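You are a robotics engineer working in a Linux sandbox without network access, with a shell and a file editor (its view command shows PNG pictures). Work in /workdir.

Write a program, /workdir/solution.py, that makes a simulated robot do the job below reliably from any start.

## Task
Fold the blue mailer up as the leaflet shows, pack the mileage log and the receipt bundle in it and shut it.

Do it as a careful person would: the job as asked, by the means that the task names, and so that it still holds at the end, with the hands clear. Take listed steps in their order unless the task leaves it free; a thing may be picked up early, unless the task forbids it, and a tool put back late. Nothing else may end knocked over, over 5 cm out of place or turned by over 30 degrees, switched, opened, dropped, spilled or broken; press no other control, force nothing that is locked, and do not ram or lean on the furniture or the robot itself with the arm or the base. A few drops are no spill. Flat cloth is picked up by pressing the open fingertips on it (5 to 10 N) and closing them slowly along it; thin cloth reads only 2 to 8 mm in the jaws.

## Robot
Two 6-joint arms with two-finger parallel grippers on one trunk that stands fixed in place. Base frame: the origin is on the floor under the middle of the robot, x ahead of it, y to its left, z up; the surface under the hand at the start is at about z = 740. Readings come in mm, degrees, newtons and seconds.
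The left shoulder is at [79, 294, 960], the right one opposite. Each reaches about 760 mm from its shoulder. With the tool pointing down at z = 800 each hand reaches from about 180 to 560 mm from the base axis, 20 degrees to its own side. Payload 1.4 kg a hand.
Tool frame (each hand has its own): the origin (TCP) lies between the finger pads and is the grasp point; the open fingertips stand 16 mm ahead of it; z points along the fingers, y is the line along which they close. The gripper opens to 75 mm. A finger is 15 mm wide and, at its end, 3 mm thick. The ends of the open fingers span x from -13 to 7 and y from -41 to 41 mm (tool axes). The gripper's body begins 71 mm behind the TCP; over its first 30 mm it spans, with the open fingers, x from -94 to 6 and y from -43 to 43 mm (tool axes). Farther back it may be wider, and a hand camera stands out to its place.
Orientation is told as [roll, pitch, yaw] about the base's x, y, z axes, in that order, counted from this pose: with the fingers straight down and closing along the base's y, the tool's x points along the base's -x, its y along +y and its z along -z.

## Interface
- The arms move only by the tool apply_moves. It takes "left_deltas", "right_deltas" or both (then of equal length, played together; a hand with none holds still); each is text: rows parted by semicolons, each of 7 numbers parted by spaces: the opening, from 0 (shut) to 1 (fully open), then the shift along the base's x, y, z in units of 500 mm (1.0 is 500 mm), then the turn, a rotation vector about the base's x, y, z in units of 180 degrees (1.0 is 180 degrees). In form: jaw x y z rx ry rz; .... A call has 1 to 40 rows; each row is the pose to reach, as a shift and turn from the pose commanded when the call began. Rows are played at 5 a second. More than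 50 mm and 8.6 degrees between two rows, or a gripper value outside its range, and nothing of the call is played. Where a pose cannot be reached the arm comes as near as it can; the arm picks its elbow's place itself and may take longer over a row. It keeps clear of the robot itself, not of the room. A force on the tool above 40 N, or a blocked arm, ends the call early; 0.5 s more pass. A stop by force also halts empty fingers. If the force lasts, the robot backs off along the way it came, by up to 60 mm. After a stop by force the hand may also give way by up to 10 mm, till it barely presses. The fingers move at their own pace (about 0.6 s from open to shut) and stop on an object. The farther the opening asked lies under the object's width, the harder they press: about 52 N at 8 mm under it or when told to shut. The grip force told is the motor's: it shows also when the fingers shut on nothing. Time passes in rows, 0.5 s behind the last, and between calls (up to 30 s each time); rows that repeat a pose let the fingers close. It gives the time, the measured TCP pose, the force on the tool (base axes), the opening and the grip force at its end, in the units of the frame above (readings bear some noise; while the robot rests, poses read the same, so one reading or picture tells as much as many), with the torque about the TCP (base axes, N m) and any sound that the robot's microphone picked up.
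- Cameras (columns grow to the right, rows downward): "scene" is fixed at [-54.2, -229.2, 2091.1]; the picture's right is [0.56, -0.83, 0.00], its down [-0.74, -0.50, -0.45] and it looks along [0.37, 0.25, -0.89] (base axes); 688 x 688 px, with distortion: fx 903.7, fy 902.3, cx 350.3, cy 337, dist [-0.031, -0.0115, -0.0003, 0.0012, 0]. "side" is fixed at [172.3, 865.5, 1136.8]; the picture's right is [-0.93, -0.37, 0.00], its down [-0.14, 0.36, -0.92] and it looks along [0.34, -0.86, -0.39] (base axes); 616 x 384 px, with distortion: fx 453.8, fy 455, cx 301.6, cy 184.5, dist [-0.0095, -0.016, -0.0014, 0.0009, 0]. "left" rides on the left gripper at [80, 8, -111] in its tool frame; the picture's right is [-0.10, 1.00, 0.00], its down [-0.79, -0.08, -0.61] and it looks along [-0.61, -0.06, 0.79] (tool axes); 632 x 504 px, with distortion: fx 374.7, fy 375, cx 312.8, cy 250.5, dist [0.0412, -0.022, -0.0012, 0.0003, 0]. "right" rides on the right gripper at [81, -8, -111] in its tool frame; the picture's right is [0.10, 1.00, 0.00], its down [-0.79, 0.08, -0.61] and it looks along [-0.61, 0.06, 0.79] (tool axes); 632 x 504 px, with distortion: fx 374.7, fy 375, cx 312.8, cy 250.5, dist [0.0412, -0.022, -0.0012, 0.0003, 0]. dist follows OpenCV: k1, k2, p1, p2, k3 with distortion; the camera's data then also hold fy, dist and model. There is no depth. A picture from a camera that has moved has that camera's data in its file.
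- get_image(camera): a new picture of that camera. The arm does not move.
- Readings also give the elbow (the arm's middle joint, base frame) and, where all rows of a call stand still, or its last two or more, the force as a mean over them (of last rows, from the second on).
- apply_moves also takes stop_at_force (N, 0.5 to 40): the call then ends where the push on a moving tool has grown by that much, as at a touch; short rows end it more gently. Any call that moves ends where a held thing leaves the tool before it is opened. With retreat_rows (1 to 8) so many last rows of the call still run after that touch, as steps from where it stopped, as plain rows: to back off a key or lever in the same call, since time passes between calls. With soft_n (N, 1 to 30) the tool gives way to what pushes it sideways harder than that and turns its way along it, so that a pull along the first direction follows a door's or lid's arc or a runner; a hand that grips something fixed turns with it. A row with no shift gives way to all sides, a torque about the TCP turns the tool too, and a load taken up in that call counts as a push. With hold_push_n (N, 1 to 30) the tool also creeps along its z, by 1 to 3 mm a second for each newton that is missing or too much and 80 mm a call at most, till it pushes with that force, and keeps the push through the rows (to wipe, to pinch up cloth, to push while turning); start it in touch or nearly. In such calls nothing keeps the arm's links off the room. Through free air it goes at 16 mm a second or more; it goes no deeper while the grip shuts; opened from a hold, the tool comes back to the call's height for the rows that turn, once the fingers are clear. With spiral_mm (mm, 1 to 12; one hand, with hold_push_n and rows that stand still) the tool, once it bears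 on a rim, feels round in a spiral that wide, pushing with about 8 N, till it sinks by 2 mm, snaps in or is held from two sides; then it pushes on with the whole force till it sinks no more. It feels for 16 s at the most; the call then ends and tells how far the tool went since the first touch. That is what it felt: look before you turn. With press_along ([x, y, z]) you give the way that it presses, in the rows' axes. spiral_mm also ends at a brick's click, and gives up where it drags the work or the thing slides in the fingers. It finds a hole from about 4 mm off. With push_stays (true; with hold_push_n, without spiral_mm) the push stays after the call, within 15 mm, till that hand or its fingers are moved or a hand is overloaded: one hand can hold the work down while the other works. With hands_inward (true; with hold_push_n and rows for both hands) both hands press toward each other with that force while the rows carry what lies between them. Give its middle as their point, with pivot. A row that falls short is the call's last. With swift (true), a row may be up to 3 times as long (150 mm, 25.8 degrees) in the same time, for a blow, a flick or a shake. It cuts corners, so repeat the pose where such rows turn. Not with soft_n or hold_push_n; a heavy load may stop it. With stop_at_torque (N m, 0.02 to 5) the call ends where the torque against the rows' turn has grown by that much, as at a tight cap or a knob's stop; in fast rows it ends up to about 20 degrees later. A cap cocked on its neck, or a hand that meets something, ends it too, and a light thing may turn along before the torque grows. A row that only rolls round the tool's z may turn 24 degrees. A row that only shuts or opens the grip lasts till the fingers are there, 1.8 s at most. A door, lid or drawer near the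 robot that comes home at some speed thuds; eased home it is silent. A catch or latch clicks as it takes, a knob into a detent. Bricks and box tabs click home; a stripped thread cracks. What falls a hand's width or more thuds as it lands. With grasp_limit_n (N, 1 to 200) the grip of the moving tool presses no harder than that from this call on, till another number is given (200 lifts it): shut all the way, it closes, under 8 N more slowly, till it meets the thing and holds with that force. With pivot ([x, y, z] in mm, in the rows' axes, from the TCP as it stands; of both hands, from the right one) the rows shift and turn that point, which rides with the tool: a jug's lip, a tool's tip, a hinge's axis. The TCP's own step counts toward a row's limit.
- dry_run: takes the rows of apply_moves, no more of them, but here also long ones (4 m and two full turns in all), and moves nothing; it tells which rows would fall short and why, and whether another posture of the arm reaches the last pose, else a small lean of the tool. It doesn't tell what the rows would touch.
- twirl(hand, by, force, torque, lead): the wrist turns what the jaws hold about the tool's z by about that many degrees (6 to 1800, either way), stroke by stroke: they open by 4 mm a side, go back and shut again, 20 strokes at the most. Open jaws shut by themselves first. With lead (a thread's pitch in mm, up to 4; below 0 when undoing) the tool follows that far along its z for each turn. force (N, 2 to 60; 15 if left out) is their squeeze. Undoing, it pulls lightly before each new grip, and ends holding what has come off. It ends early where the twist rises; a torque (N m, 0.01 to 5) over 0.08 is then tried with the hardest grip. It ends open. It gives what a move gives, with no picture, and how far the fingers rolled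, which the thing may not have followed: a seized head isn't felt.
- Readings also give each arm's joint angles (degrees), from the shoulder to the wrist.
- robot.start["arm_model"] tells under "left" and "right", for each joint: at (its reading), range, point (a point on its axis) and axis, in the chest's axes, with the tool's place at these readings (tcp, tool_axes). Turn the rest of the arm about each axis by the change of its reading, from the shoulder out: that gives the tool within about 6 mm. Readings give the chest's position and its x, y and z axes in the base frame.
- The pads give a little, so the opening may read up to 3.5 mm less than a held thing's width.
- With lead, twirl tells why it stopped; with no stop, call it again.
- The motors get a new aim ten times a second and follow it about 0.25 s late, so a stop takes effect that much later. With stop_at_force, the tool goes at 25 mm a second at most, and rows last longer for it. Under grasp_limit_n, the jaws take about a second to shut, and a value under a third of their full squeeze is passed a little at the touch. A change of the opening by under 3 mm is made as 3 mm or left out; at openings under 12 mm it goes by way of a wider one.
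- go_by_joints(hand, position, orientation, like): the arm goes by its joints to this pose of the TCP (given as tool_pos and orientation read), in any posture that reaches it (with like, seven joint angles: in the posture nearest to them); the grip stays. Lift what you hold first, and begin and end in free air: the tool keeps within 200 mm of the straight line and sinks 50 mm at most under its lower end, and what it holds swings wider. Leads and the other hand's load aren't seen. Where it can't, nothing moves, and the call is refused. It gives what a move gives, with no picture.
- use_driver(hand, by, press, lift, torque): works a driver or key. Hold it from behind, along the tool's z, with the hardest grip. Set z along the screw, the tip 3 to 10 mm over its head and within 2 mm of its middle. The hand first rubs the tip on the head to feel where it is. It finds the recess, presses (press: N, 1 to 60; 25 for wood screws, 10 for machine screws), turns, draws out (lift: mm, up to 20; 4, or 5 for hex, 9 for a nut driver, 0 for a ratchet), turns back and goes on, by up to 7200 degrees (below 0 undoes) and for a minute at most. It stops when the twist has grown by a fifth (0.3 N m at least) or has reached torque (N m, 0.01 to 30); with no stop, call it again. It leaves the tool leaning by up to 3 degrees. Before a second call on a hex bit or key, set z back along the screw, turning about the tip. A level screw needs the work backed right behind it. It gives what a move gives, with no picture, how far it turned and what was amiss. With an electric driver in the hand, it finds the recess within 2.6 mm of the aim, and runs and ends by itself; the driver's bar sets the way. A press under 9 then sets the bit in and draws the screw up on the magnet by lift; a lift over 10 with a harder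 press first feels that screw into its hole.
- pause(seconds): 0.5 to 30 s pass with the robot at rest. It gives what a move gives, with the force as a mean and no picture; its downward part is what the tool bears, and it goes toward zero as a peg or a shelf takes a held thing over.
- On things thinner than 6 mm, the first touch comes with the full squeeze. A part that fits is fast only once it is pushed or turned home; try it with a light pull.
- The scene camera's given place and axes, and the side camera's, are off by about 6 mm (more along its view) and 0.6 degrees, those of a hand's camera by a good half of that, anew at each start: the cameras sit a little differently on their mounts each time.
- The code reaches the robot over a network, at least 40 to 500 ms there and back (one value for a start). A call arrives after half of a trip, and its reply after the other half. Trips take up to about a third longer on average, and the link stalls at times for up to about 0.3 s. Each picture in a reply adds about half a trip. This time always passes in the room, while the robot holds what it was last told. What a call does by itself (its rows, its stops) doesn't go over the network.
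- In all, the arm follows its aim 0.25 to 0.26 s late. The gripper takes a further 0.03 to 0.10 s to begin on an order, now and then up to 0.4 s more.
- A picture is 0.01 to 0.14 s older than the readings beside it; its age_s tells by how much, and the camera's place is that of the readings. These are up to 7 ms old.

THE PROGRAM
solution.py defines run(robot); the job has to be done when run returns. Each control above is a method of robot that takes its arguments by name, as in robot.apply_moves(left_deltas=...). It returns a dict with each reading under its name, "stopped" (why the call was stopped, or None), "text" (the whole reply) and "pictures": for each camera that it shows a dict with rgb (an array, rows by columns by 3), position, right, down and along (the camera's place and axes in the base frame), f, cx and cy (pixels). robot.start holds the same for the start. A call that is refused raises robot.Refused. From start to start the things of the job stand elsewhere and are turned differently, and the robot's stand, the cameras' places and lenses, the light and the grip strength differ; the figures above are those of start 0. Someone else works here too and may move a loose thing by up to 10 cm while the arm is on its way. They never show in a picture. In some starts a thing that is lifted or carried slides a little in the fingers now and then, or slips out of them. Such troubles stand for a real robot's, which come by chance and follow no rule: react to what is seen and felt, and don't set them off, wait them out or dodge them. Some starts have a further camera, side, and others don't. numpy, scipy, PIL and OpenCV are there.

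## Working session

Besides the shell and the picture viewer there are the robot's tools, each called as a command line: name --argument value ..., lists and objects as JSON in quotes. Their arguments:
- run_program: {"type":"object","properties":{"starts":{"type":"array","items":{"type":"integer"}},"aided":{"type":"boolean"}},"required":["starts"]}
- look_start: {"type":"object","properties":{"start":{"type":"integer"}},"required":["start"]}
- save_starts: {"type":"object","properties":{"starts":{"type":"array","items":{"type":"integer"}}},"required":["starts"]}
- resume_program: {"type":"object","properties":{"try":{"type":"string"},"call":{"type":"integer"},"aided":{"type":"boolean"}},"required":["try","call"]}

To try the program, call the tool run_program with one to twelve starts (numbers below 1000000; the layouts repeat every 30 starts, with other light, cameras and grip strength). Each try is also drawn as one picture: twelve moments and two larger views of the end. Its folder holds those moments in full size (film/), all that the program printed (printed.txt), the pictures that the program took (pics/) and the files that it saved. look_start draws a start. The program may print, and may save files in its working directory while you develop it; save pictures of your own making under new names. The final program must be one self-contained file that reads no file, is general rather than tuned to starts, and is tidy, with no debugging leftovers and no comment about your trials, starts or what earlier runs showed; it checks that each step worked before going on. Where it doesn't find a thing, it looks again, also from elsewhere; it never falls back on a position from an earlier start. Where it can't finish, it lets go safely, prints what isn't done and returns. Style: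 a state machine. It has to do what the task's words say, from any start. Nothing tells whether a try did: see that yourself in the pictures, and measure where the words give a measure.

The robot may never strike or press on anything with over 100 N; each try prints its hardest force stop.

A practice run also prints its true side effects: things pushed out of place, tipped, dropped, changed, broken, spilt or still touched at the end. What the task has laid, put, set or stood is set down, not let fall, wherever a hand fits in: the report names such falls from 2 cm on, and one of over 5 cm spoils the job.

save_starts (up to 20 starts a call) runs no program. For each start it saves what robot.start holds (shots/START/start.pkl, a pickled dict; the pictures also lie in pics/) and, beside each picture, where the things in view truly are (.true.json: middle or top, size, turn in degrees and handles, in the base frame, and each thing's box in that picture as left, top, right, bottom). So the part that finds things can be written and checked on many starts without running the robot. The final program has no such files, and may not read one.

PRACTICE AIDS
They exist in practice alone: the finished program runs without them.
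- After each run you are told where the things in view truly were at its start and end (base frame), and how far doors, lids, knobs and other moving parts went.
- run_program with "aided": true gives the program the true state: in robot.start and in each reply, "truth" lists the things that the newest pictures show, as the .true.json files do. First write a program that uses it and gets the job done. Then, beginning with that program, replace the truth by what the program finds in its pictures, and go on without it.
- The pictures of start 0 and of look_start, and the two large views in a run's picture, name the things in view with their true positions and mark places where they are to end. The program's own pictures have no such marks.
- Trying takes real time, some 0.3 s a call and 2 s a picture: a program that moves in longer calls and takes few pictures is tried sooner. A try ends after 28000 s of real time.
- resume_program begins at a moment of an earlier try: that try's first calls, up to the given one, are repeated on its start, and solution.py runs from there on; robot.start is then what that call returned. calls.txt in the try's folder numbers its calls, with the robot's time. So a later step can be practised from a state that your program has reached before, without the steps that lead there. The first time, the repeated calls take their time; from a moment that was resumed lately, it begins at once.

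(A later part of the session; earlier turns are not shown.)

```bash
cd /workdir; sed -n 1,430p src/e_steps.py
```

```text
# ---------------------------------------------------------------- finding and holding the mailer

SURVEY = {'left': [(330, 140, 1080), (300, 320, 1060), (330, -20, 1060)],
          'right': [(300, -240, 1000), (440, -240, 1000), (370, -120, 1000), (370, -370, 1000), (270, -80, 1000)]}
LEAFLET_SLOPE = 0.65  # the leaflet behind the work leans back by this much for its height
# Where the mailer is put for each part of the work, so that both arms reach it and it is clear of the tray.
HANDOVER = frame(rot(EZ * 55) @ rot(EY * 6), [365, 130, 950])
LID_HANDOVER = frame(rot(EZ * 33) @ rot(EY * 13), [345, 168, 922])
ALOFT = frame(rot(EZ * 86) @ rot(EY * -5) @ rot(EX * 62), [395, 25, 1155])
EAR_PLACE = {'left': flat(372, 238, 10), 'right': flat(363, 254, -21)}
ROLL_PLACE = {'left': flat(370, 238, 4), 'right': flat(365, 150, 0)}
STRIP_OFFER = {'left': flat(360, 110, 12, TABLE + 90) @ about(-48 * EY, EX * 20),
               'right': flat(360, 190, -8, TABLE + 60) @ about(80 * EY, EX * -20)}
PACKING_PLACE = flat(343, 134, -3)
SHUTTING_PLACE = flat(395, 138, 9)
# The right hand on the base, and on the front wall as that lies flat; the hands at the sides of the lid as that lies flat.
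FROM_FRONT = aim([0, 0, 0], EX, x=-EY)[:3, :3]
FRONT_GRIP = aim([-WALL_X - 16, -48, CARD / 2], [cos(30), sin(30), 0], x=-EY)
FROM_SIDE = {'left': aim([0, 0, 0], [-sin(38), -cos(38), 0], x=EX)[:3, :3],
             'right': aim([0, 0, 0], [-sin(22), cos(22), 0], x=-EX)[:3, :3]}


def folded(name, angle):
    return unfolded({name: angle})[name]


class Holding(Rig):
    def viewpoints(self, hand):
        """The scene camera, and then a hand's camera from one place after another."""
        yield 'scene'
        for place in SURVEY[hand]:
            way = Way(frame(lean(0, 0, 180), place), FULL_WIDTH)
            if self.reaches(hand, way) and self.route(hand, way):
                self.go(hand, way)
                yield hand

    def find_mailer(self):
        for camera in self.viewpoints('left'):
            picture, belief = self.picture(camera), self.belief.copy()
            pose = flat(350, 100, 0)
            for reach in (400, 60):
                pose = find_outline(picture, belief.camera(picture), belief.angles(), pose[:3, 3], reach)
            belief.lay_mailer(8, 3, pose)
            belief, seen = belief.after(picture, 8 if camera == 'scene' else 25)
            if seen.met > max(25, 0.55 * seen.due):
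                self.belief = belief
                return
        raise Trouble('the mailer is nowhere to be seen')

    def calibrate(self):
        """Learns where hands and cameras truly are, from views of the flat blank."""
        behind = grid((-40, 560), (0, 280))
        leaflet = max(self.card()[:, 0].max() + 10, 480)
        self.room = np.c_[leaflet + LEAFLET_SLOPE * behind[:, 1], behind + [0, TABLE]]
        base = self.belief.mailer()
        over = flat(np.clip(base[0, 3], 300, 360), base[1, 3], heading(base[:3, 0]) / 2)
        for hand, s in SIDE.items():
            views = 0
            for place, z, x in (((10, s * 20, 170), (0, -s * 0.15, -1), (-0.3, s, 0)),
                                ((30, s * 70, 110), (0.1, -s * 0.1, -1), (-1, s * 0.3, 0)),
                                ((-10, s * 30, 90), (0, -s * 0.5, -1), (0, s, 0))):
                self.go_any(hand, [Way(over @ aim(np.add(place, [0, s * 60 * k, 0]), np.add(z, [0.4 * k, -s * k, 0]), x=x))
                                   for k in (0, 0.2, 0.4, 0.6, 0.8, 1)])
                picture = self.picture(hand)
                self.belief.see_fingertips(picture)
                belief, seen = self.belief.first_fit(picture)
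                if seen.share() > 0.65:
                    self.belief, views = belief, views + 1
            self.park(hand)
            if views < 2:
                raise Lost(f'the {hand} camera does not show the blank where it should be')
        if self.belief.fit(self.picture('scene'), 4).share() < 0.75:
            raise Lost('the blank has been moved')

    def tip_on_mailer(self, hand, point=TIP):
        return put(inv(self.belief.mailer()) @ self.tool(hand), point)

    def lid(self):
        return self.belief.mailer() @ unfolded(self.belief.angles())['lid']

    def held_at(self, place, front=90):
        """The way of the hand that carries the mailer, with the base at a place."""
        return Way(place @ unfolded({'front wall': front})[self.belief.root] @ inv(self.held))

    def press_down(self):
        """The hand that has put the mailer on the table keeps it there."""
        way = self.goal[self.holder]
        if self.holder == 'left':
            self.grip('left', 16)
            self.grip('left', 0)
        self.move(hold=1, **{self.holder: [pressing(way, -8 * EZ)]})
        self.belief.expect('front wall', 89, 1.5)
        self.belief.lay_mailer(4, 2)
        self.held = None

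    def shift(self, place, panel='base'):
        self.relax(self.holder)
        self.carry_with(self.holder, panel)
        self.move(**{self.holder: [self.held_at(pose) for pose in
                                   (frame(p=8 * EZ) @ self.belief.mailer(), frame(p=8 * EZ) @ place, place)]})

    def let_go(self, hand, width=30, back=70):
        self.relax(hand)
        self.grip(hand, max(width, self.told[hand].width))
        if self.holder == hand:
            self.carry_with(None)
            self.belief.lay_mailer(3, 2)
        ways = [drawn_back(self.goal[hand], length) for length in range(10, back + 1, 10)]
        self.move(**{hand: [self.goal[hand], *itertools.takewhile(lambda way: self.reaches(hand, way, 1.5), ways)][-1:]})

    def take_by_slot(self):
        """Puts the left fingertips into a tab's slot and spreads them."""
        def clear(R):
            return hand_gap(self.at([0, SLOT_Y, -5], R).pose, 0, TRUNK) > 25

        def tap(y):
            way = self.at([-1, y, CARD + 1.3], R, 0)
            self.move(step=6, hold=1, left=[raised(way, 7), way, pressing(way, -5 * EZ)])
            return self.tip_on_mailer('left')[2]

        R = next(filter(clear, (lean(tilt, 0, 180) for tilt in range(10, 40))), lean(40, 0, 180))
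        self.go('left', self.at([0, SLOT_Y, 28], R, 0))
        self.belief.lay_mailer(2, 1)
        self.look('scene')
        self.look('left')
        level = tap(68)
        for off in (0, 1, -1, 2, -2, 3, -3, 4, -4, 5, -5):
            if tap(SLOT_Y + 1 + off) < level - 1.6:
                # The push has to go on growing while the fingers spread, or the arm lets it off.
                self.move(hold=1, left=[pressing(self.goal['left'], -13 * EZ)])
                self.move(hold=4, left=[pressing(self.goal['left']._replace(width=12), -14 * EZ)])
                if self.width('left') > 4:
                    raise Trouble('the fingertips slid out of the slot')
                return self.carry_with('left')
        raise Trouble('the fingertips do not find the slot')

    def lift_blank(self):
        """Draws the blank out from under the trunk with its far end raised, clear of the leaflet."""
        start, near = self.belief.mailer(), self.card()[:, 0].min()
        out = max(0, 188 - near)
        tilt = 9 + out / 9

        def tipped(angle, ahead, height):
            return frame(p=[ahead, 0, height]) @ about([near, 0, TABLE], -angle * EY) @ start

        self.carry(tipped(0, 0, 6), tipped(tilt / 2, out / 4, 16), tipped(tilt, out, 20), step=8)
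        self.carry(tipped(tilt, out, 60), tipped(5, 205 - near, 150), HANDOVER, step=15, turn=4)

    def pinch_base(self):
        self.belief.loosen(Belief.PLACE, [2, 2, 2, 2, 2, 1])
        self.look('left')
        self.move(step=30, right=[self.at([-130, -30, 25], FROM_FRONT, 50), self.at([-120, 0, CARD / 2], FROM_FRONT, 50)])
        self.move(hold=1, right=[self.at([x, 0, CARD / 2], FROM_FRONT, 24) for x in (-50, -26)])
        self.pinch('right')
        self.carry_with('right')

    def leave_slot(self):
        """The fingertips are wedged in the slot: rocking pries them out."""
        way = self.goal['left']
        for angle in (16, 24, 32, 40):
            self.move(step=6, hold=1, left=[raised(way._replace(pose=way.pose @ about(TIP, EX * angle)), angle / 2.4)])
            if self.width('left') > 5:
                return self.move(left=[drawn_back(self.goal['left'], 30)])
        raise Trouble('the fingertips stay in the slot')

    def pinch_lid(self):
        """The left fingers reach across the wing onto the lid."""
        grip = frame(FROM_SIDE['left'], [138, 50, CARD / 2] - FROM_SIDE['left'] @ TIP)
        self.go('left', drawn_back(Way(self.lid() @ grip, 36), 95))
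        self.look('scene')
        self.look('left')
        self.move(step=10, hold=1, left=[Way(self.lid() @ grip)])
        self.pinch('left')
        self.carry_with('left', 'lid')

    def pinch_front(self):
        """The right fingers reach down the front wall of the finished tray."""
        R = lean(15, -90, -90)
        self.go('right', self.at([-56, -62, 85], R, 36))
        self.look('scene')
        self.look('right')
        self.move(step=10, hold=1, right=[self.at([-55, -52, 50], R), self.at([-53, -45, 24], R), self.at([-WALL_X, -42, 11], R, 20)])
        self.pinch('right')
        self.carry_with('right', 'base')

    def astride(self, hand, height, width, tilt=27):
        """The fingers astride a side wall."""
        return self.at([-16 - 0.6 * (27 - tilt) + 0.3 * max(0, 25 - height), SIDE[hand] * EAR_Y, height], lean(tilt, 180, 180), width)

    # The holds that the steps ask for.

    def hold_base(self):
        """The right hand holds the base in the air, from the front. It stands ready, for the slot's hold doesn't last."""
        lies_flat = self.belief.angle('back wall') < 25
        self.go('right', Way((HANDOVER if lies_flat else LID_HANDOVER) @ frame(FROM_FRONT, [-146, -170, 140]), 50))
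        if lies_flat:
            self.take_by_slot()
            self.lift_blank()
            self.pinch_base()
            self.leave_slot()
        else:
            self.pinch_lid()
            self.carry_with('left', 'base')
            self.carry(frame(p=30 * EZ) @ self.belief.mailer(), flat(345, 140, 25, TABLE + 45), LID_HANDOVER, step=15, turn=4)
            self.pinch_base()
            self.grip('left', 36)
            self.carry(self.belief.mailer() @ frame(p=-90 * EY))

    def hold_front_wall(self):
        """The right hand holds the loose front wall upright, with the base on the table."""
        def way(width):
            return Way(self.belief.mailer() @ folded('front wall', self.belief.angle('front wall')) @ FRONT_GRIP, width)

        if not self.holder:
            self.go('right', drawn_back(way(40), 75))
            self.measure('right', 'front wall', 50, 65, 80)
            self.move(step=10, hold=1, right=[way(30)])
            self.pinch('right')
            self.carry_with('right', 'front wall')
            self.shift(EAR_PLACE['left'], 'front wall')
        else:
            self.move(step=15, turn=4, right=[self.held_at(frame(p=height * EZ) @ EAR_PLACE['left'], front)
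                                              for height, front in ((130, 56), (55, 56), (10, 78), (0, 90))])
        self.press_down()
        self.look('scene')

    def hold_left_wall(self):
        """The left hand holds the finished left wall, with the base on the table."""
        self.go('left', self.astride('left', 85, 34, 19))
        self.look('left')
        self.move(hold=1, left=[self.astride('left', 70, 34, 19), self.astride('left', 25, 34, 19)])
        self.pinch('left', 4)
        relieved = self.holder
        self.carry_with('left', 'base')
        if relieved:
            self.let_go('right', 24)
            self.park('right')
        self.shift(EAR_PLACE['right'])
        self.press_down()
        self.look('scene')

    def stand_at(self, place):
        self.park(*(hand for hand in HANDS if hand != self.holder))
        if np.any(np.greater(apart(self.belief.mailer(), place), (16, 7))):
            if not self.holder:
                self.pinch_front()
            self.shift(place)
        if self.holder:
            self.let_go(self.holder)
            self.park(*HANDS)
        self.look('scene')

    def stand_to_pack(self):
        self.stand_at(PACKING_PLACE)

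    def stand_to_shut(self):
        self.stand_at(SHUTTING_PLACE)

    def hold_lid(self):
        self.stand_to_pack()
        self.pinch_lid()
        self.move(left=[pressing(self.goal['left'], -3 * EZ)])

    def hold_front(self):
        self.stand_to_pack()
        self.pinch_front()
        self.move(hold=1, right=[pressing(self.goal['right'], -8 * EZ)])

    # Getting clear after a trouble.

    def withdraw(self, hand):
        """Takes a hand out of whatever it is at, and parks it."""
        if hand == 'right' and self.load:
            self.put_back()
        with contextlib.suppress(Trouble):
            if hand_gap(self.tool(hand), self.width(hand), self.card()) < 20 or hand == self.holder:
                self.let_go(hand, 20, 90)
        self.park(hand)

    def put_back(self):
        item, picked = self.load
        self.move(step=20, right=[raised(self.goal['right'], max(0, picked.pose[2, 3] + 100 - self.goal['right'].pose[2, 3])),
                                  raised(picked, 100)])
        self.move(step=8, hold=1, right=[picked])
        self.grip('right', item.breadth + 14)
        self.load = None
        self.move(right=[raised(self.goal['right'], 70)])

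    def lay_down(self):
        """Brings the carried mailer as near to the table as the hand can take it."""
        hand = self.holder
        self.carry_with(hand, 'base')
        height, places = self.belief.mailer()[2, 3], []
        if height > TABLE + 12:
            points = np.vstack([card_points(self.belief.angles()), put(inv(self.held), hand_points(20))])
            for pitch, yaw, x in itertools.product((0, 10, 20), (0, 20, 40, 55), (330, 365)):
                place = flat(x, 150, yaw) @ frame(rot(EY * pitch))
                far, _, up = put(place, points).T
                lowest = TABLE + np.max(TABLE + np.maximum(0, far - self.room[:, 0].min() - 20) / LEAFLET_SLOPE - up)
                places += [flat(x, 150, yaw, z) @ frame(rot(EY * pitch)) for z in np.arange(lowest, height, 20)]
            for place in sorted(places, key=lambda place: place[2, 3]):
                poses = [frame(p=min(height - place[2, 3], 100) * EZ) @ place, place]
                if all(self.reaches(hand, self.held_at(pose)) for pose in poses[::-1]):
                    self.carry(*poses, step=15, turn=4)
                    break
        if hand == 'left' and self.told['left'].width > self.width('left') + 5:
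            self.leave_slot()


# ---------------------------------------------------------------- folding the walls

SETTING_TIME = 5  # seconds for which a crease is held, so that it keeps its fold
# How a hand leans at an ear at three fold angles; where it pushes, up the wall and out; how far it folds the ear.
EAR_PUSHES = {
    ('left', 'back'): ({-36: (52, 125, 230), 60: (56, 139, 205), 155: (64, 143, 195)}, (28, 33), 151),
    ('left', 'front'): ({0: (47, 103, 120), 60: (43, 107, 124), 155: (49, 85, 83)}, (-26, 31), 148),
    ('right', 'back'): ({-36: (67, -86, 1), 60: (46, -105, -53), 155: (44, -129, -85)}, (27, 32), 153),
    ('right', 'front'): ({0: (33, -70, -84), 60: (42, -87, -94), 155: (40, -89, -84)}, (-27, 32), 148)}


def front_wall_pose(angle):
    """Where the front wall is held while the base is turned up against it by this angle."""
    s = angle / 135
    return frame(rot(EZ * (44 + 22 * s)) @ rot(EY * (30 - 8 * s)) @ rot(EX * (33 + 16 * s)), [425, 40, 975])


class Folding(Holding):
    """A crease springs back by two fifths, so each is folded well past its place. The steps return whether they worked."""

    def present(self, pose):
        self.park('left')
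        self.carry(pose, step=15, turn=4)
        self.belief.loosen(Belief.PLACE, [3, 3, 3, 2, 2, 2])

    def round_back_crease(self, place, angle, gap=0):
        """One fingertip folds the back wall while the other comes to lie under the base, till the jaws squeeze both."""
        along, inward = fold_axes('back wall', angle)
        slope = np.interp(angle, [0, 110], [47, 12])
        upper = [WALL_X, 20, CARD / 2] + 44 * along - (CARD / 2 + gap) * inward
        width = (upper[2] + np.interp(angle, [0, 90, 125, 138], [25, 14, 10, 0])) / cos(slope)
        push = place[:3, :3] @ inward * np.interp(angle, [0, 15, 130, 145], [0, 6, 6, 3]) * (gap == 0)
        pose = place @ aim(upper, [-cos(slope), 0, sin(slope)], x=-EY, at=pad(1, width))
        return (Way(pose, width, [(push, pad(1, width))]),
                self.goal['right']._replace(loads=[(-push, put(self.held, upper))]))

    def turn_back_wall(self, place, angles, gap=0):
        """Returns the place to aim at next, which makes up for how far the arms gave way."""
        left, right = zip(*[self.round_back_crease(place, angle, gap) for angle in angles])
        self.move(left=left, right=right, step=12, turn=6, hold=1)
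        lag = put(self.belief.mailer() @ inv(place) @ left[-1].pose, TIP) - put(self.tool('left'), TIP)
        return frame(p=0.7 * lag) @ place

    def fold_back_wall(self):
        self.present(ALOFT)
        self.look('scene')
        self.go('left', drawn_back(self.round_back_crease(self.belief.mailer(), 0, 14)[0], 45))
        self.look('left')
        place = start = self.belief.mailer()
        self.turn_back_wall(place, (0,), 14)
        for angles in ((0, 15, 30), (45, 60), (75, 90), (105, 115), (130,), (138,), (148,)):
            place = self.turn_back_wall(place, angles)
            self.belief.expect('back wall', 0.6 * angles[-1], 8)
        for _ in range(2):
            lever = WALL_X - self.tip_on_mailer('left', pad(1, self.width('left')))[0]
            self.grip('left', 2 + lever * 0.5)
        self.wait(SETTING_TIME)
        self.turn_back_wall(place, (140, 125), 1)
        self.turn_back_wall(start, (110, 95, 85), 8)
        self.belief.expect('back wall', 87, 6)
        for hand in HANDS:
            self.belief.expect(hand + ' back ear', -28, 8)
        self.move(left=[drawn_back(self.goal['left'], 70)])
        self.present(front_wall_pose(0))
        self.measure('scene', 'back wall', 75, 60, 45, 25, 5)
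        return self.belief.angle('back wall') > 65

    def strip_way(self, hand, outer, place=None, y=133, width=0, slant=20):
        """A hand that pinches the side strip from its end."""
        s, place = SIDE[hand], self.belief.mailer() if place is None else place
        grip = aim([-16, s * y, CARD / 2], [sin(slant), -s * cos(slant), 0], x=-EX)
        return Way(place @ folded(hand + ' outer wall', outer) @ grip, width)

    def turn_front_wall(self, angles, strip):
        self.move(step=12, turn=5, right=[Way(front_wall_pose(a) @ inv(self.held)) for a in angles],
                  left=[Way(front_wall_pose(a) @ inv(folded('front wall', a)) @ strip) for a in angles])
        self.belief.expect('front wall', angles[-1], 5)

    def fold_front_wall(self):
        """The left hand takes the blank by its strip, the right one moves to the front wall, and they fold it between them."""
        self.present(front_wall_pose(0))
        self.look('scene')
        self.go('left', self.strip_way('left', 0, y=230, width=50, slant=0))
        self.look('left')
        self.move(step=10, hold=1, left=[self.strip_way('left', 0, y=y, width=width, slant=0) for y, width in ((185, 50), (135, 26))])
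        self.pinch('left')
        self.hold = None
        self.carry_with('left')
        self.grip('right', 16)
        self.move(step=8, hold=1, right=[Way(self.belief.mailer() @ folded('front wall', self.belief.angle('front wall')) @ FRONT_GRIP)])
        self.pinch('right')
        self.carry_with('right', 'front wall')
        strip = inv(self.belief.mailer()) @ self.goal['left'].pose
        self.turn_front_wall((10, 30, 50, 70, 90, 106), strip)
        self.wait(SETTING_TIME)
        self.turn_front_wall((80, 56), strip)
        self.belief.expect('back wall', 78, 6)
        self.grip('left', 30)
        self.move(step=15, left=[drawn_back(self.goal['left'], 90)])
        self.park('left')
        self.belief.loosen(Belief.PLACE, [3, 3, 3, 2, 2, 2])
        self.measure('scene', 'front wall', 45, 30, 10)
        return self.belief.angle('front wall') > 35

    def ear_way(self, hand, wall, angle, gap=0):
        leans, (up, out), _ = EAR_PUSHES[hand, wall]
        spot = [up + math.copysign(WALL_X, up), SIDE[hand] * (EAR_Y + out)]
        return self.against(f'{hand} {wall} ear', angle, spot, lean(*blend(leans, angle)), gap)

    def fold_ear(self, hand, wall):
        name = f'{hand} {wall} ear'
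        self.go(hand, drawn_back(self.ear_way(hand, wall, self.belief.angle(name), 10), 35))
        self.look(hand)
        start = self.belief.angle(name)
        self.move(step=8, **{hand: [self.ear_way(hand, wall, start, 10)]
                             + [self.ear_way(hand, wall, a) for a in np.linspace(start, EAR_PUSHES[hand, wall][2], 11)]})
        self.wait(SETTING_TIME)
        self.move(step=8, **{hand: [self.ear_way(hand, wall, 120), raised(self.ear_way(hand, wall, 85), 5),
                                    raised(self.ear_way(hand, wall, 85), 50)]})
```

```bash
cd /workdir; sed -n 431,833p src/e_steps.py; cat src/f_machine.py
```

```text
        self.belief.expect(name, 92, 5)
        self.look(hand, [(name, 70), (name, 45), (name, start), ('back wall', self.belief.angle('back wall') - 8)])

    def fold_ears(self, hand):
        def loose():
            return [wall for wall in ('back', 'front') if self.belief.angle(f'{hand} {wall} ear') < 72]

        for wall in loose():
            self.fold_ear(hand, wall)
        self.park(hand)
        return not loose()

    def raise_strip(self, hand):
        """The other hand lifts the mailer to offer the strip, which is pinched and stood up as it is put back."""
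        other, name, place = OTHER[hand], hand + ' outer wall', ROLL_PLACE[hand]
        self.relax(other)
        self.carry_with(other, 'front wall' if hand == 'left' else 'base')
        start = self.belief.mailer()
        self.move(hold=1, **{other: [self.held_at(frame(p=15 * EZ) @ start, 80), self.held_at(frame(p=70 * EZ) @ start, 58),
                                     self.held_at(STRIP_OFFER[hand], 45)]})
        if hand == 'left':
            self.belief.expect('front wall', 50, 8)
        self.belief.loosen(Belief.PLACE, [4, 4, 4, 2, 2, 2])
        self.look('scene')
        outer = self.belief.angle(name)
        self.go(hand, self.strip_way(hand, outer, y=225, width=50))
        self.look(hand)
        here = self.belief.mailer()
        self.move(step=10, hold=1, **{hand: [self.strip_way(hand, outer, y=190, width=50), self.strip_way(hand, outer, width=24)]})
        self.pinch(hand)
        stages = [(between(here, place, 0.3), 55, 25), (frame(p=30 * EZ) @ place, 70, 55), (place, 78, 75), (place, 90, 88)]
        self.move(step=10, **{other: [self.held_at(pose, front) for pose, front, _ in stages],
                              hand: [self.strip_way(hand, angle, pose) for pose, _, angle in stages]})
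        self.belief.expect(name, 40, 6)
        self.grip(hand, 30)
        self.move(step=15, **{hand: [drawn_back(self.goal[hand], 80)]})
        self.press_down()
        self.measure(hand, name, 20, 0)
        return self.belief.angle(name) > 22

    def right_back_wall(self):
        """Pushes the lid's left wing forward, so that the back wall stays nearly upright."""
        def way(angle, gap=0):
            return self.against('left lid wing', 0, [155, 98], lean(38, 101, 192), gap, {'back wall': angle})

        start = self.belief.angle('back wall')
        self.go('left', drawn_back(way(start, 12), 45))
        self.move(step=10, hold=1, left=[way(start, 12)] + [way(a) for a in np.linspace(start, 100, 4)])
        self.move(step=15, left=[drawn_back(self.goal['left'], 60)])
        self.belief.expect('back wall', 89, 4)
        self.measure('left', 'back wall', 78)
        return self.belief.angle('back wall') > 81

    def roll_way(self, hand, outer, curl, width=None):
        """One fingertip curls the inner wall over while the other keeps the outer wall up."""
        s, top = SIDE[hand], min(92, max(curl / 2, curl - 12))
        poses = unfolded({hand + ' outer wall': outer, hand + ' wall top': top, hand + ' inner wall': curl - top})
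        inner, wall = poses[hand + ' inner wall'], poses[hand + ' outer wall']
        upper = put(inner, [-16, s * (INNER_Y + 34), 0])
        lower = put(wall, [-16, s * (OUTER_Y + np.interp(curl, [110, 180], [42, 22])), 0])
        across = lower - upper
        slope = min(45, max(0, math.degrees(math.atan2(-across[2], s * across[1]))))
        width = norm(across) if width is None else width
        way = self.at(upper, lean(slope, s * 90, 180) @ rot(EY * -27), width, pad(-s, width))
        push = np.interp(curl, [0, 25, 90, 150], [1.2, 3.5, 3.5, 2]) * (inner[:3, 2] * [0, curl < 90, 1])
        return pressing(way, self.belief.mailer()[:3, :3] @ push)

    def expect_strip(self, hand, angles, spread):
        for name, angle in zip(('outer wall', 'wall top', 'inner wall'), angles):
            self.belief.expect(f'{hand} {name}', angle, spread)

    def ease_front_wall(self):
        """A front wall that leans in at all stands in the way of the side's top."""
        mailer, way = self.belief.mailer(), self.goal['right']
        turn = mailer @ folded('front wall', 87 - self.belief.angle('front wall')) @ inv(mailer)
        self.move(hold=1, right=[way._replace(pose=turn @ way.pose)])
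        self.belief.expect('front wall', 87, 1.5)

    def roll_strip(self, hand):
        """The strip is straight, or has sprung back from an earlier try. The outer wall has to be up before it is curled."""
        outer, top, inner = (self.belief.angle(f'{hand} {name}') for name in ('outer wall', 'wall top', 'inner wall'))
        if top + inner < 25:
            start, outward = self.roll_way(hand, outer, top + inner, 30), self.belief.mailer()[:3, 1] * SIDE[hand]
            self.go(hand, shifted(start, 35 * outward + 25 * EZ))
            ways = [shifted(start, 20 * outward - 10 * EZ), start, self.roll_way(hand, 65, 10, 30), self.roll_way(hand, 88, 25, 45)]
        else:
            self.go(hand, drawn_back(self.roll_way(hand, outer, 70, 62), 40))
            self.look(hand)
            ways = [self.roll_way(hand, angle, 70, width) for angle, width in ((outer, 62), (70, 56), (90, None))]
        self.move(step=8, turn=4, hold=1, **{hand: ways + [self.roll_way(hand, 90, curl) for curl in (50, 75, 90, 105, 115)
                                                           if curl > top + inner - 35]})
        self.expect_strip(hand, (48, 52, 52), 8)
        self.wait(SETTING_TIME)
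        self.move(step=8, turn=4, **{hand: [self.roll_way(hand, 90, curl) for curl in (135, 150)] + [self.astride(hand, 34, 24)]})
        if self.tip_on_mailer(hand)[2] > 44:
            raise Trouble('the fingers are not astride the wall')

    def flatten_wall(self, hand):
        """Squeezed low and on the way up, the inner wall rises enough for its tab to slide over the base."""
        for _ in range(3):
            width = max(16, self.told[hand].width)
            self.move(step=6, hold=1, **{hand: [Way(self.goal[hand].pose, width), self.astride(hand, 18, width + 6)]})
            self.move(step=3, hold=2, **{hand: [self.astride(hand, 26, 14), self.astride(hand, 34, 6)]})
            if 7 < self.width(hand) < 11:
                return
        raise Trouble('the jaws do not flatten the wall')

    def seat_tab(self, hand):
        """The jaws stroke down the wall, closer each time, till the tab drops into its slot."""
        for widths in ((10, 9.3, 8.6), (9.6, 8.9, 8), (10.5, 9.2, 8.3)):
            self.flatten_wall(hand)
            for width in widths:
                if self.locked(hand):
                    return
                self.move(**{hand: [Way(self.goal[hand].pose, 14), self.astride(hand, 36, 14)]})
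                self.move(hold=2, **{hand: [self.astride(hand, 36, width)]})
                self.move(step=3, hold=1, **{hand: [thrusting(self.astride(hand, height, width), 8) for height in (33, 16)]})
            if self.locked(hand):
                return

    def locked(self, hand):
        return self.clicks > self.clicks_before.setdefault(hand, self.clicks)

    def press_wall_top(self, hand):
        s = SIDE[hand]
        self.grip(hand, 16)
        top = self.at([-24, s * 78, 58], lean(17, 180, 180 + s * 28), 0)
        self.move(**{hand: [self.astride(hand, 45, 26), self.astride(hand, 74, 26), raised(top, 16)]}, hold=2)
        self.move(step=6, hold=2, **{hand: [top, thrusting(top, 16)]})
        self.move(**{hand: [top, raised(top, 16)]})

    def lock_wall(self, hand):
        """Rolls the strip over the ears, till its tab clicks into the slot."""
        if not self.locked(hand):
            if hand == 'left':
                self.ease_front_wall()
            self.roll_strip(hand)
            self.seat_tab(hand)
            self.press_wall_top(hand)
        if self.locked(hand):
            self.expect_strip(hand, (90, 93, 87), 1)
            for name in (hand + ' front ear', hand + ' back ear', 'back wall'):
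                self.belief.expect(name, 90, 1.5)
        return self.locked(hand)


# ---------------------------------------------------------------- packing

ABOVE = np.array([-14.0, 0, 66])


def viewing(pose, end):
    """Up from an item and back toward the hand's camera, so that all of it shows."""
    return pose @ frame(p=[-28 * end, 0, 60])


class Packing(Folding):
    def in_mailer(self, level, end, off=(0, 0, 0)):
        """Where an item is let go: leaning to the front, so that the fingers stay clear of the lid."""
        return self.belief.mailer() @ frame(rot(EY * -12) @ rot(EZ * 90 * end), np.add([8, 0, CARD + level + 9], off))

    def plan_grip(self, pose, level):
        """A grip (the tool in the item's frame) with which the right hand reaches both the item and the mailer."""
        for cant, tilt, camera in itertools.product((0, 5, -5, 10, -10), (15, 5, 25, -5, 35), (0, 180)):
            grip = frame(rot(EX * cant) @ lean(tilt, camera, camera), [0, 0, 3 + abs(cant) / 3]) @ frame(p=-TIP)
            end = 1 if camera else -1
            poses = [pose, frame(p=70 * EZ) @ pose, viewing(pose, end), self.in_mailer(level, end), self.in_mailer(0, end, ABOVE)]
            if all(self.reaches('right', Way(pose @ grip, 70), 8) for pose in poses):
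                return grip, end
        raise Trouble('the right hand cannot reach the item')

    def see_item(self, camera, item, near, reach, least, yaws=range(0, 360, 4)):
        picture = self.picture(camera)
        pose, fit = find_item(picture, self.belief.camera(picture), item, near, reach, yaws)
        return pose if fit > least else None

    def seen_grip(self, item, grip):
        """The grip as the hand's camera shows it, for the item may have slid lengthwise. It hangs a little low."""
        assumed = self.tool('right') @ inv(grip)
        pose = self.see_item('right', item, assumed @ frame(p=-5 * EZ), 26, 0.22, (0, 180))
        return grip if pose is None else frame(p=-(inv(assumed) @ pose)[0, 3] * EX) @ grip

    def locate(self, item):
        for camera in self.viewpoints('right'):
            pose = self.see_item(camera, item, flat(430, -200, 0, TABLE + TRAY), 320, item.least)
            if pose is not None:
                return pose

    def pick(self, item, pose, level):
        """Returns the grip and which way round the item is to go in."""
        for _ in range(5):
            if pose is None:
                raise Trouble(f'the {item.name} is nowhere to be seen')
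            grip, end = self.plan_grip(pose, level)
            self.go('right', Way(viewing(pose, end) @ grip, FULL_WIDTH))
            aimed, pose = pose, self.see_item('right', item, pose, 110, item.least)
            if pose is None:
                pose = self.locate(item)
                continue
            if pose[:3, 0] @ aimed[:3, 0] < 0:
                pose = pose @ flat(0, 0, 180, 0)
            if max(apart(pose, aimed)) < 15:
                break
        else:
            raise Trouble(f'the {item.name} is not where it was seen')
        way = Way(pose @ grip)
        self.move(step=8, hold=1, right=[raised(way, 35), way])
        self.grip('right', item.breadth - 5)
        if self.reading['right_gripper_force'] < 8 or abs(self.width('right') - item.breadth) > 6:
            self.grip('right', FULL_WIDTH)
            self.move(right=[raised(way, 70)])
            raise Trouble(f'the fingers do not have the {item.name}')
        self.load = item, way
        grip = frame(p=(inv(pose) @ (self.tool('right') - way.pose))[:3, 3] * [1, 0, 1]) @ grip
        self.move(step=12, right=[raised(way, 70)])
        return grip, end

    def lies_inside(self, item, level):
        return self.see_item('right', item, frame(p=(CARD + level) * EZ) @ self.belief.mailer(), 30, item.least_packed) is not None

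    def pack(self, item, level):
        pose = self.locate(item)
        if item.name in self.put_in and (pose is None or apart(pose, self.belief.mailer())[0] < 45):
            return True
        grip, end = self.pick(item, pose, level)
        above = Way(self.in_mailer(0, end, ABOVE) @ grip)
        self.move(step=25, right=[Way(self.in_mailer(0, end, ABOVE - 200 * EY) @ grip)])
        self.look('scene')
        self.move(step=25, hold=1, right=[above])
        self.look('right')
        grip = self.seen_grip(item, grip)
        self.move(step=6, hold=1, right=[Way(self.in_mailer(0, end, ABOVE) @ grip), Way(self.in_mailer(level, end) @ grip)])
        self.load = None
        self.put_in.add(item.name)
        self.grip('right', item.breadth + 5)
        self.move(step=8, hold=1, right=[above])
        packed = self.lies_inside(item, level)
        self.park('right')
        return packed


# ---------------------------------------------------------------- the lid

# How the hands are turned in the lid's frame, and for each flap the point of its crease about which they work.
FROM_TOP = aim([0, 0, 0], [-cos(35), sin(35), 0], x=-EY)[:3, :3]
SHUTTING = aim([0, 0, 0], [-cos(25), -sin(25), 0], x=EY)[:3, :3]
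LID_FOLDS = {'tuck flap': (FROM_TOP, np.array([TUCK_X, -12, CARD / 2]), 40),
             **{hand + ' lid wing': (FROM_SIDE[hand], np.array([145, s * WING_Y, CARD / 2]), 33) for hand, s in SIDE.items()}}


class Shutting(Packing):
    def round_crease(self, name, angle, behind):
        """One fingertip on a flap of the lid at a fold angle, the other so far behind the lid."""
        R, spot, lever = LID_FOLDS[name]
        along, inward = fold_axes(name, angle)
        tip = spot + lever * along - CARD / 2 * inward
        width = max(tip[2] + behind, 6)
        return Way(self.lid() @ frame(R, tip - R @ pad(np.sign(R[2, 1]), width)), width)

    def fingertip(self, hand, name):
        """The pushing finger's tip from a flap's crease: along the flat flap and off it."""
        R, spot, _ = LID_FOLDS[name]
        tip = put(inv(self.lid()) @ self.tool(hand), pad(np.sign(R[2, 1]), self.width(hand))) - spot
        return np.array([tip @ PANELS[name].out, tip[2]])

    def push_flap(self, hand, name, angle, behind, force):
        """The force lags the aim: ahead of the flap it would make the fingertip slide toward the crease."""
        way = self.round_crease(name, angle, behind)
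        finger = pad(np.sign(LID_FOLDS[name][0][2, 1]), way.width)
        push = self.lid()[:3, :3] @ (force * fold_axes(name, angle - 15)[1] * [1, 1, behind > 0])
        bracing = self.goal[self.holder]
        reaction = (push * [-1, -1, 0], put(inv(bracing.pose) @ way.pose, finger))
        self.move(step=12, hold=1, **{hand: [way._replace(loads=[(push, finger)])],
                                      self.holder: [bracing._replace(loads=[*bracing.loads[:1], reaction])]})

    def push_round(self, hand, name, most):
        """Pushes a flap round, step by step as it follows. Returns the force that this takes."""
        self.go(hand, drawn_back(self.round_crease(name, -25, 0), 50))
        self.look(hand)
        self.push_flap(hand, name, -25, 0, 0)
        angle, lever, extra = 0, LID_FOLDS[name][2], 0
        for _ in range(16):
            target = min(angle + 22, most + 12)
            force = crease_moment(name, 90) / np.clip(lever, 26, 45) + extra
            self.push_flap(hand, name, target, 14, force)
            angle, lever = heading(self.fingertip(hand, name)), norm(self.fingertip(hand, name))
            extra = np.clip(extra + (target - angle) / 22, -1.5, 2)
            self.belief.expect(name, 0.6 * angle, 8)
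            if angle > most:
                return force
        raise Trouble(f'the {name} does not fold')

    def fold_wing(self, hand):
        """A wing has to stay square to the lid: it is squeezed toward the lid and springs back."""
        name = hand + ' lid wing'
        force = self.push_round(hand, name, 120)
        self.push_flap(hand, name, 138, 6, force)
        self.push_flap(hand, name, 150, 0, force)
        self.grip(hand, CARD - 0.47 * self.fingertip(hand, name)[0])
        self.wait(SETTING_TIME)
        self.push_flap(hand, name, 130, 5, force / 2)
        self.push_flap(hand, name, 85, 10, 0)
        self.move(step=10, **{hand: [drawn_back(self.goal[hand], 50)]})
        self.belief.expect(name, 91, 5)
        self.measure(hand, name, 72, 50, 10)
        return self.belief.angle(name) > 78

    def fold_tuck(self):
        """The tuck flap is folded no farther than need be: its spring is what keeps the lid shut."""
        self.push_round('right', 'tuck flap', 82)
        self.wait(SETTING_TIME)
        self.push_flap('right', 'tuck flap', 45, 14, 0)
        self.move(step=10, right=[drawn_back(self.goal['right'], 50)])
        self.belief.expect('tuck flap', 58, 8)
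        self.measure('right', 'tuck flap', 35, 10)
        return self.belief.angle('tuck flap') > 32

    def astride_tuck(self, lid, tuck, slant=20, behind=0, gap=0, extra=0):
        """With the lid this far shut: one fingertip on the tuck flap, the other on or behind the lid."""
        along, inward = fold_axes('tuck flap', tuck)
        tip = [TUCK_X, 20, CARD / 2] + 34 * along - (CARD / 2 + gap) * inward
        R, width = rot(EY * slant) @ SHUTTING, tip[2] / cos(slant) + behind
        pose = self.belief.mailer() @ unfolded({'back wall': 90, 'lid': lid})['lid']
        push = pose[:3, :3] @ (blend({0: (-3.5, 0, 0.3), 35: (-3.5, 0, 2), 60: (-2.8, 0, 2)}, lid) + extra * EZ)
        return Way(pose @ frame(R, tip - R @ pad(-1, width)), width, [] if gap else [(push, TIP)])

    def felt_lid(self):
        """How far lid and tuck flap are folded, by the fingertips that lie on them."""
        rear, front = (self.tip_on_mailer('left', pad(finger, self.width('left'))) for finger in (1, -1))
        out = rear - [WALL_X, 0, CARD / 2 + WALL_H]
        lid = heading([out[2], -out[0]]) + math.degrees(CARD / 2 / norm(out[::2]))
        out = put(inv(unfolded({'back wall': 90, 'lid': lid})['lid']), front) - [TUCK_X, 0, CARD / 2]
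        return lid, heading(out[::2]) + math.degrees(CARD / 2 / norm(out[::2]))

    def on_lid(self, lid, tilt, width, force):
        """The rear fingertip on the lid."""
        R = rot(EY * (lid - tilt)) @ SHUTTING
        pose = unfolded({'back wall': 90, 'lid': lid})['lid'] @ frame(R, [LID_X + 60, 20, 0] - R @ pad(1, width))
        return pressing(Way(self.belief.mailer() @ pose, width), -force * EZ)

    def watch_lid(self, lid, tuck):
        """Returns the angles as seen. The belief is left with those that they would spring back to."""
        self.belief.lay_mailer(4, 2)
        self.belief.expect('lid', lid, 4)
        self.belief.expect('tuck flap', tuck, 6)
        self.belief.fit(self.picture('right'), 25)
        lid, tuck = self.belief.angle('lid'), self.belief.angle('tuck flap')
        self.belief.expect('lid', 0.6 * lid, 10)
        self.belief.expect('tuck flap', 75, 8)
        return lid, tuck

    def view_lid(self):
        """How far the lid is shut, as seen from the side, past the shut fingers."""
        self.go('right', self.at([-68, -190, 154], lean(40, -66, -66), 0))
        picture = self.picture('right')
        self.belief.lay_mailer(4, 2)
        self.belief.fit(picture, 25)
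        lid = find_lid(picture, inv(self.belief.camera(picture)) @ self.belief.mailer(), self.belief.angles())
        self.belief.expect('lid', lid, 3)
        return lid

    def enter_tuck(self):
        """Turns the lid down with the tuck flap held just so far in that it passes the front wall."""
        self.go('right', self.at([-65, -175, 70], lean(30, -105, -105), 60))
        self.look('right')
        self.go('left', drawn_back(self.astride_tuck(self.belief.angle('lid'), self.belief.angle('tuck flap'), 8, 14), 35))
        self.look('left')
        lid, tuck = self.belief.angle('lid'), self.belief.angle('tuck flap')
        target, fold, extra = min(lid + 10, 40), 122, 0
        self.move(step=8, hold=1, left=[self.astride_tuck(lid, tuck, 8, 14, 4), self.astride_tuck(min(lid + 3, 45), 85, 16, 10),
                                       self.astride_tuck(target - 2, 105, 20, 5), self.astride_tuck(target, fold)])
        for _ in range(14):
            lid, tuck = self.watch_lid(*self.felt_lid())
            if lid > 64:
                return
            fold += 0.6 * (np.clip(tuck, 115, 123) - tuck)
            extra = np.clip(extra + (target - lid + 2) / 20, -1, 2)
            if lid < 38 or tuck > 110:
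                target = min(target + 9, lid + 14, 66)
            self.move(step=6, turn=4, hold=1, left=[self.astride_tuck(target, fold, extra=extra)])
        raise Trouble('the lid does not come down')

    def press_lid(self):
        self.move(step=6, turn=4, hold=1, left=[self.on_lid(68, 30, 42, 4), self.on_lid(70, 8, 56, 4)])
        self.move(step=5, turn=4, hold=2, left=[self.on_lid(80, 3, 56, 6), self.on_lid(90, 0, 56, 10)])
        self.wait(2 * SETTING_TIME)
        way = self.on_lid(90, 0, 56, 0)
        self.move(step=2, left=[way, raised(way, 16)])
        self.move(left=[raised(way, 60)])
        for name in ('lid', 'tuck flap'):
            self.belief.expect(name, 90, 3)

    def shut_lid(self):
        """A lid that stays more than two thirds shut has its tuck flap inside, and needs only pressing."""
        if self.belief.angle('lid') < 8 or self.view_lid() < 62:
            self.enter_tuck()
        else:
            self.go('left', raised(self.on_lid(68, 30, 42, 0), 30))
        self.press_lid()
        self.park('left')
        shut = self.view_lid() > 85
        self.park('right')
        return shut


# ---------------------------------------------------------------- the state machine

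Step = namedtuple('Step', 'name hold work args', defaults=((),))
PLAN = [
    Step('fold up the back wall', Holding.hold_base, Folding.fold_back_wall),
    Step('fold up the front wall', Holding.hold_base, Folding.fold_front_wall),
    Step('turn in the left ears', Holding.hold_front_wall, Folding.fold_ears, ['left']),
    Step('raise the left side', Holding.hold_front_wall, Folding.raise_strip, ['left']),
    Step('right the back wall', Holding.hold_front_wall, Folding.right_back_wall),
    Step('lock the left side', Holding.hold_front_wall, Folding.lock_wall, ['left']),
    Step('turn in the right ears', Holding.hold_left_wall, Folding.fold_ears, ['right']),
    Step('raise the right side', Holding.hold_left_wall, Folding.raise_strip, ['right']),
    Step('lock the right side', Holding.hold_left_wall, Folding.lock_wall, ['right']),
    Step('pack the mileage log', Holding.stand_to_pack, Packing.pack, [ITEMS[0], 0]),
    Step('pack the receipt bundle', Holding.stand_to_pack, Packing.pack, [ITEMS[1], THICK]),
    Step('fold the right wing', Holding.hold_lid, Shutting.fold_wing, ['right']),
    Step('fold the tuck flap', Holding.hold_lid, Shutting.fold_tuck),
    Step('fold the left wing', Holding.hold_front, Shutting.fold_wing, ['left']),
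    Step('shut the lid', Holding.stand_to_shut, Shutting.shut_lid)]
TRIES = 5


class Job(Shutting):
    """Each state returns the next one. A trouble leads to back_off, to release or, after too many, to give_up."""

    def __init__(self, robot):
        super().__init__(robot)
        self.plan, self.troubles, self.calibrated = list(PLAN), 0, False

    def run(self, state=None):
        state = state or self.begin
        while state:
            try:
                state = state()
            except (Trouble, self.robot.Refused) as trouble:
                state = self.react(state, trouble)

    def react(self, state, trouble):
        print(f'Trouble in trying to {self.plan[0].name}: {trouble}')
        self.troubles += 1
        if self.troubles >= TRIES:
            return self.give_up
        return self.back_off if state == self.work and self.hold and not isinstance(trouble, Lost) else self.release

    def begin(self):
        self.move(step=40, turn=8, **{hand: [self.parked(hand)._replace(width=FULL_WIDTH)] for hand in HANDS})
        return self.search

    def search(self):
        if not self.calibrated:
            self.belief = Belief(self.arms)
        self.find_mailer()
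        self.park(*HANDS)
        if not self.calibrated:
            self.calibrate()
            self.calibrated = True
        if self.plan[0].work == Folding.fold_front_wall and self.belief.angle('front wall') > 35:
            self.plan.pop(0)
        return self.take_hold

    def take_hold(self):
        hold = self.plan[0].hold
        if hold != self.hold:
            self.hold = None
            hold(self)
            self.hold = hold
        return self.work

    def work(self):
        step = self.plan[0]
        if not step.work(self, *step.args):
            raise Trouble('the check fails')
        self.plan.pop(0)
        self.troubles = 0
        return self.take_hold if self.plan else self.finish

    def back_off(self):
        """The working hand gets clear, the holding one stays."""
        for hand in HANDS:
            if hand != self.holder:
                self.withdraw(hand)
        return self.take_hold

    def clear_hands(self):
        self.hold = None
        for hand in sorted(HANDS, key=lambda hand: hand == self.holder):
            with contextlib.suppress(Trouble, self.robot.Refused):
                if hand == self.holder:
                    self.lay_down()
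            with contextlib.suppress(Trouble, self.robot.Refused):
                self.withdraw(hand)
        self.carry_with(None)
        if self.belief.angle('front wall') > 35 and self.belief.angle('left inner wall') < 80:
            self.belief.expect('front wall', 66, 8)

    def release(self):
        self.clear_hands()
        return self.search

    def give_up(self):
        self.clear_hands()
        print('Not done:', ', '.join(step.name for step in self.plan))

    def finish(self):
        print('The mailer is folded, packed and shut.')


def run(robot):
    Job(robot).run()
```

```bash
cd /workdir; ls runs/117_start28 runs/117_start28/film; cat runs/117_start28/log.txt | cut -c1-220 | head -80; tail -40 runs/117_start28/calls.txt | cut -c1-200
```

```text
runs/117_start28:
calls.txt
film
film.png
log.txt
pics
printed.txt
snap_016_scene.pkl
snap_017_left.pkl
snap_018_right.pkl
snap_019_side.pkl
snap_020_scene.pkl
snap_021_scene.pkl
snap_022_left.pkl
snap_023_right.pkl
snap_024_side.pkl
snap_025_scene.pkl
snap_026_scene.pkl
snap_027_left.pkl
snap_028_right.pkl
snap_029_side.pkl
snap_030_scene.pkl
snap_031_scene.pkl
snap_032_left.pkl
snap_033_right.pkl
snap_034_side.pkl
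snap_035_scene.pkl
snap_036_scene.pkl
snap_037_left.pkl
snap_038_right.pkl
snap_039_side.pkl
solution.py
state_trouble65.pkl
state_trouble76.pkl
state_trouble83.pkl
state_trouble90.pkl
state_trouble97.pkl

runs/117_start28/film:
00_126s.png
01_126s.png
02_126s.png
03_146s.png
04_146s.png
05_147s.png
06_149s.png
07_149s.png
08_152s.png
09_154s.png
10_155s.png
11_157s.png
loaded 111_start28 pre_fw 1.2
!! fw work  call 61 snap 16
[TROUBLE] t=126 box [428, 34, 971] 26 tilt 44 bw=87 lbe=-37 rbe=-37
CP trouble65 call 65 t 125.6
Trouble in trying to fold up the front wall: probe
   >> 146.4 ['heard: thud']
!! fw search search>search>find_mailer call 72 snap 21
[TROUBLE] t=146 box [252, -707, 81] 197 tilt 128 
CP trouble76 call 76 t 146.4
Trouble in trying to fold up the front wall: the mailer is nowhere to be seen
!! fw search search>search>find_mailer call 79 snap 26
[TROUBLE] t=149 box [252, -707, 81] 197 tilt 128 
CP trouble83 call 83 t 148.9
Trouble in trying to fold up the front wall: the mailer is nowhere to be seen
!! fw search search>search>find_mailer call 86 snap 31
[TROUBLE] t=152 box [252, -707, 81] 197 tilt 128 
CP trouble90 call 90 t 151.5
Trouble in trying to fold up the front wall: the mailer is nowhere to be seen
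!! fw search search>search>find_mailer call 93 snap 36
[TROUBLE] t=154 box [252, -707, 81] 197 tilt 128 
CP trouble97 call 97 t 154.0
Trouble in trying to fold up the front wall: the mailer is nowhere to be seen
Not done: fold up the front wall, turn in the left ears, raise the left side, right the back wall, lock the left side, turn in the right ears, raise the right side, lock the right side, pack the mileage log, pack the rec
60 125.7 s get_image
61 126.2 s get_image
62 126.3 s get_image
63 126.5 s get_image
64 126.6 s get_image
65 126.7 s get_image
66 127.7 s apply_moves
67 132.2 s apply_moves
68 133.2 s apply_moves
69 139.3 s apply_moves
70 140.1 s apply_moves
71 146.4 s apply_moves
72 146.4 s get_image
73 146.9 s get_image
74 147.1 s get_image
75 147.2 s get_image
76 147.3 s get_image
77 148.1 s apply_moves
78 148.9 s apply_moves
79 149.0 s get_image
80 149.5 s get_image
81 149.6 s get_image
82 149.7 s get_image
83 149.8 s get_image
84 150.7 s apply_moves
85 151.5 s apply_moves
86 151.5 s get_image
87 152.0 s get_image
88 152.1 s get_image
89 152.3 s get_image
90 152.4 s get_image
91 153.2 s apply_moves
92 154.0 s apply_moves
93 154.1 s get_image
94 154.6 s get_image
95 154.7 s get_image
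96 154.8 s get_image
97 154.9 s get_image
98 155.7 s apply_moves
99 156.5 s apply_moves
```

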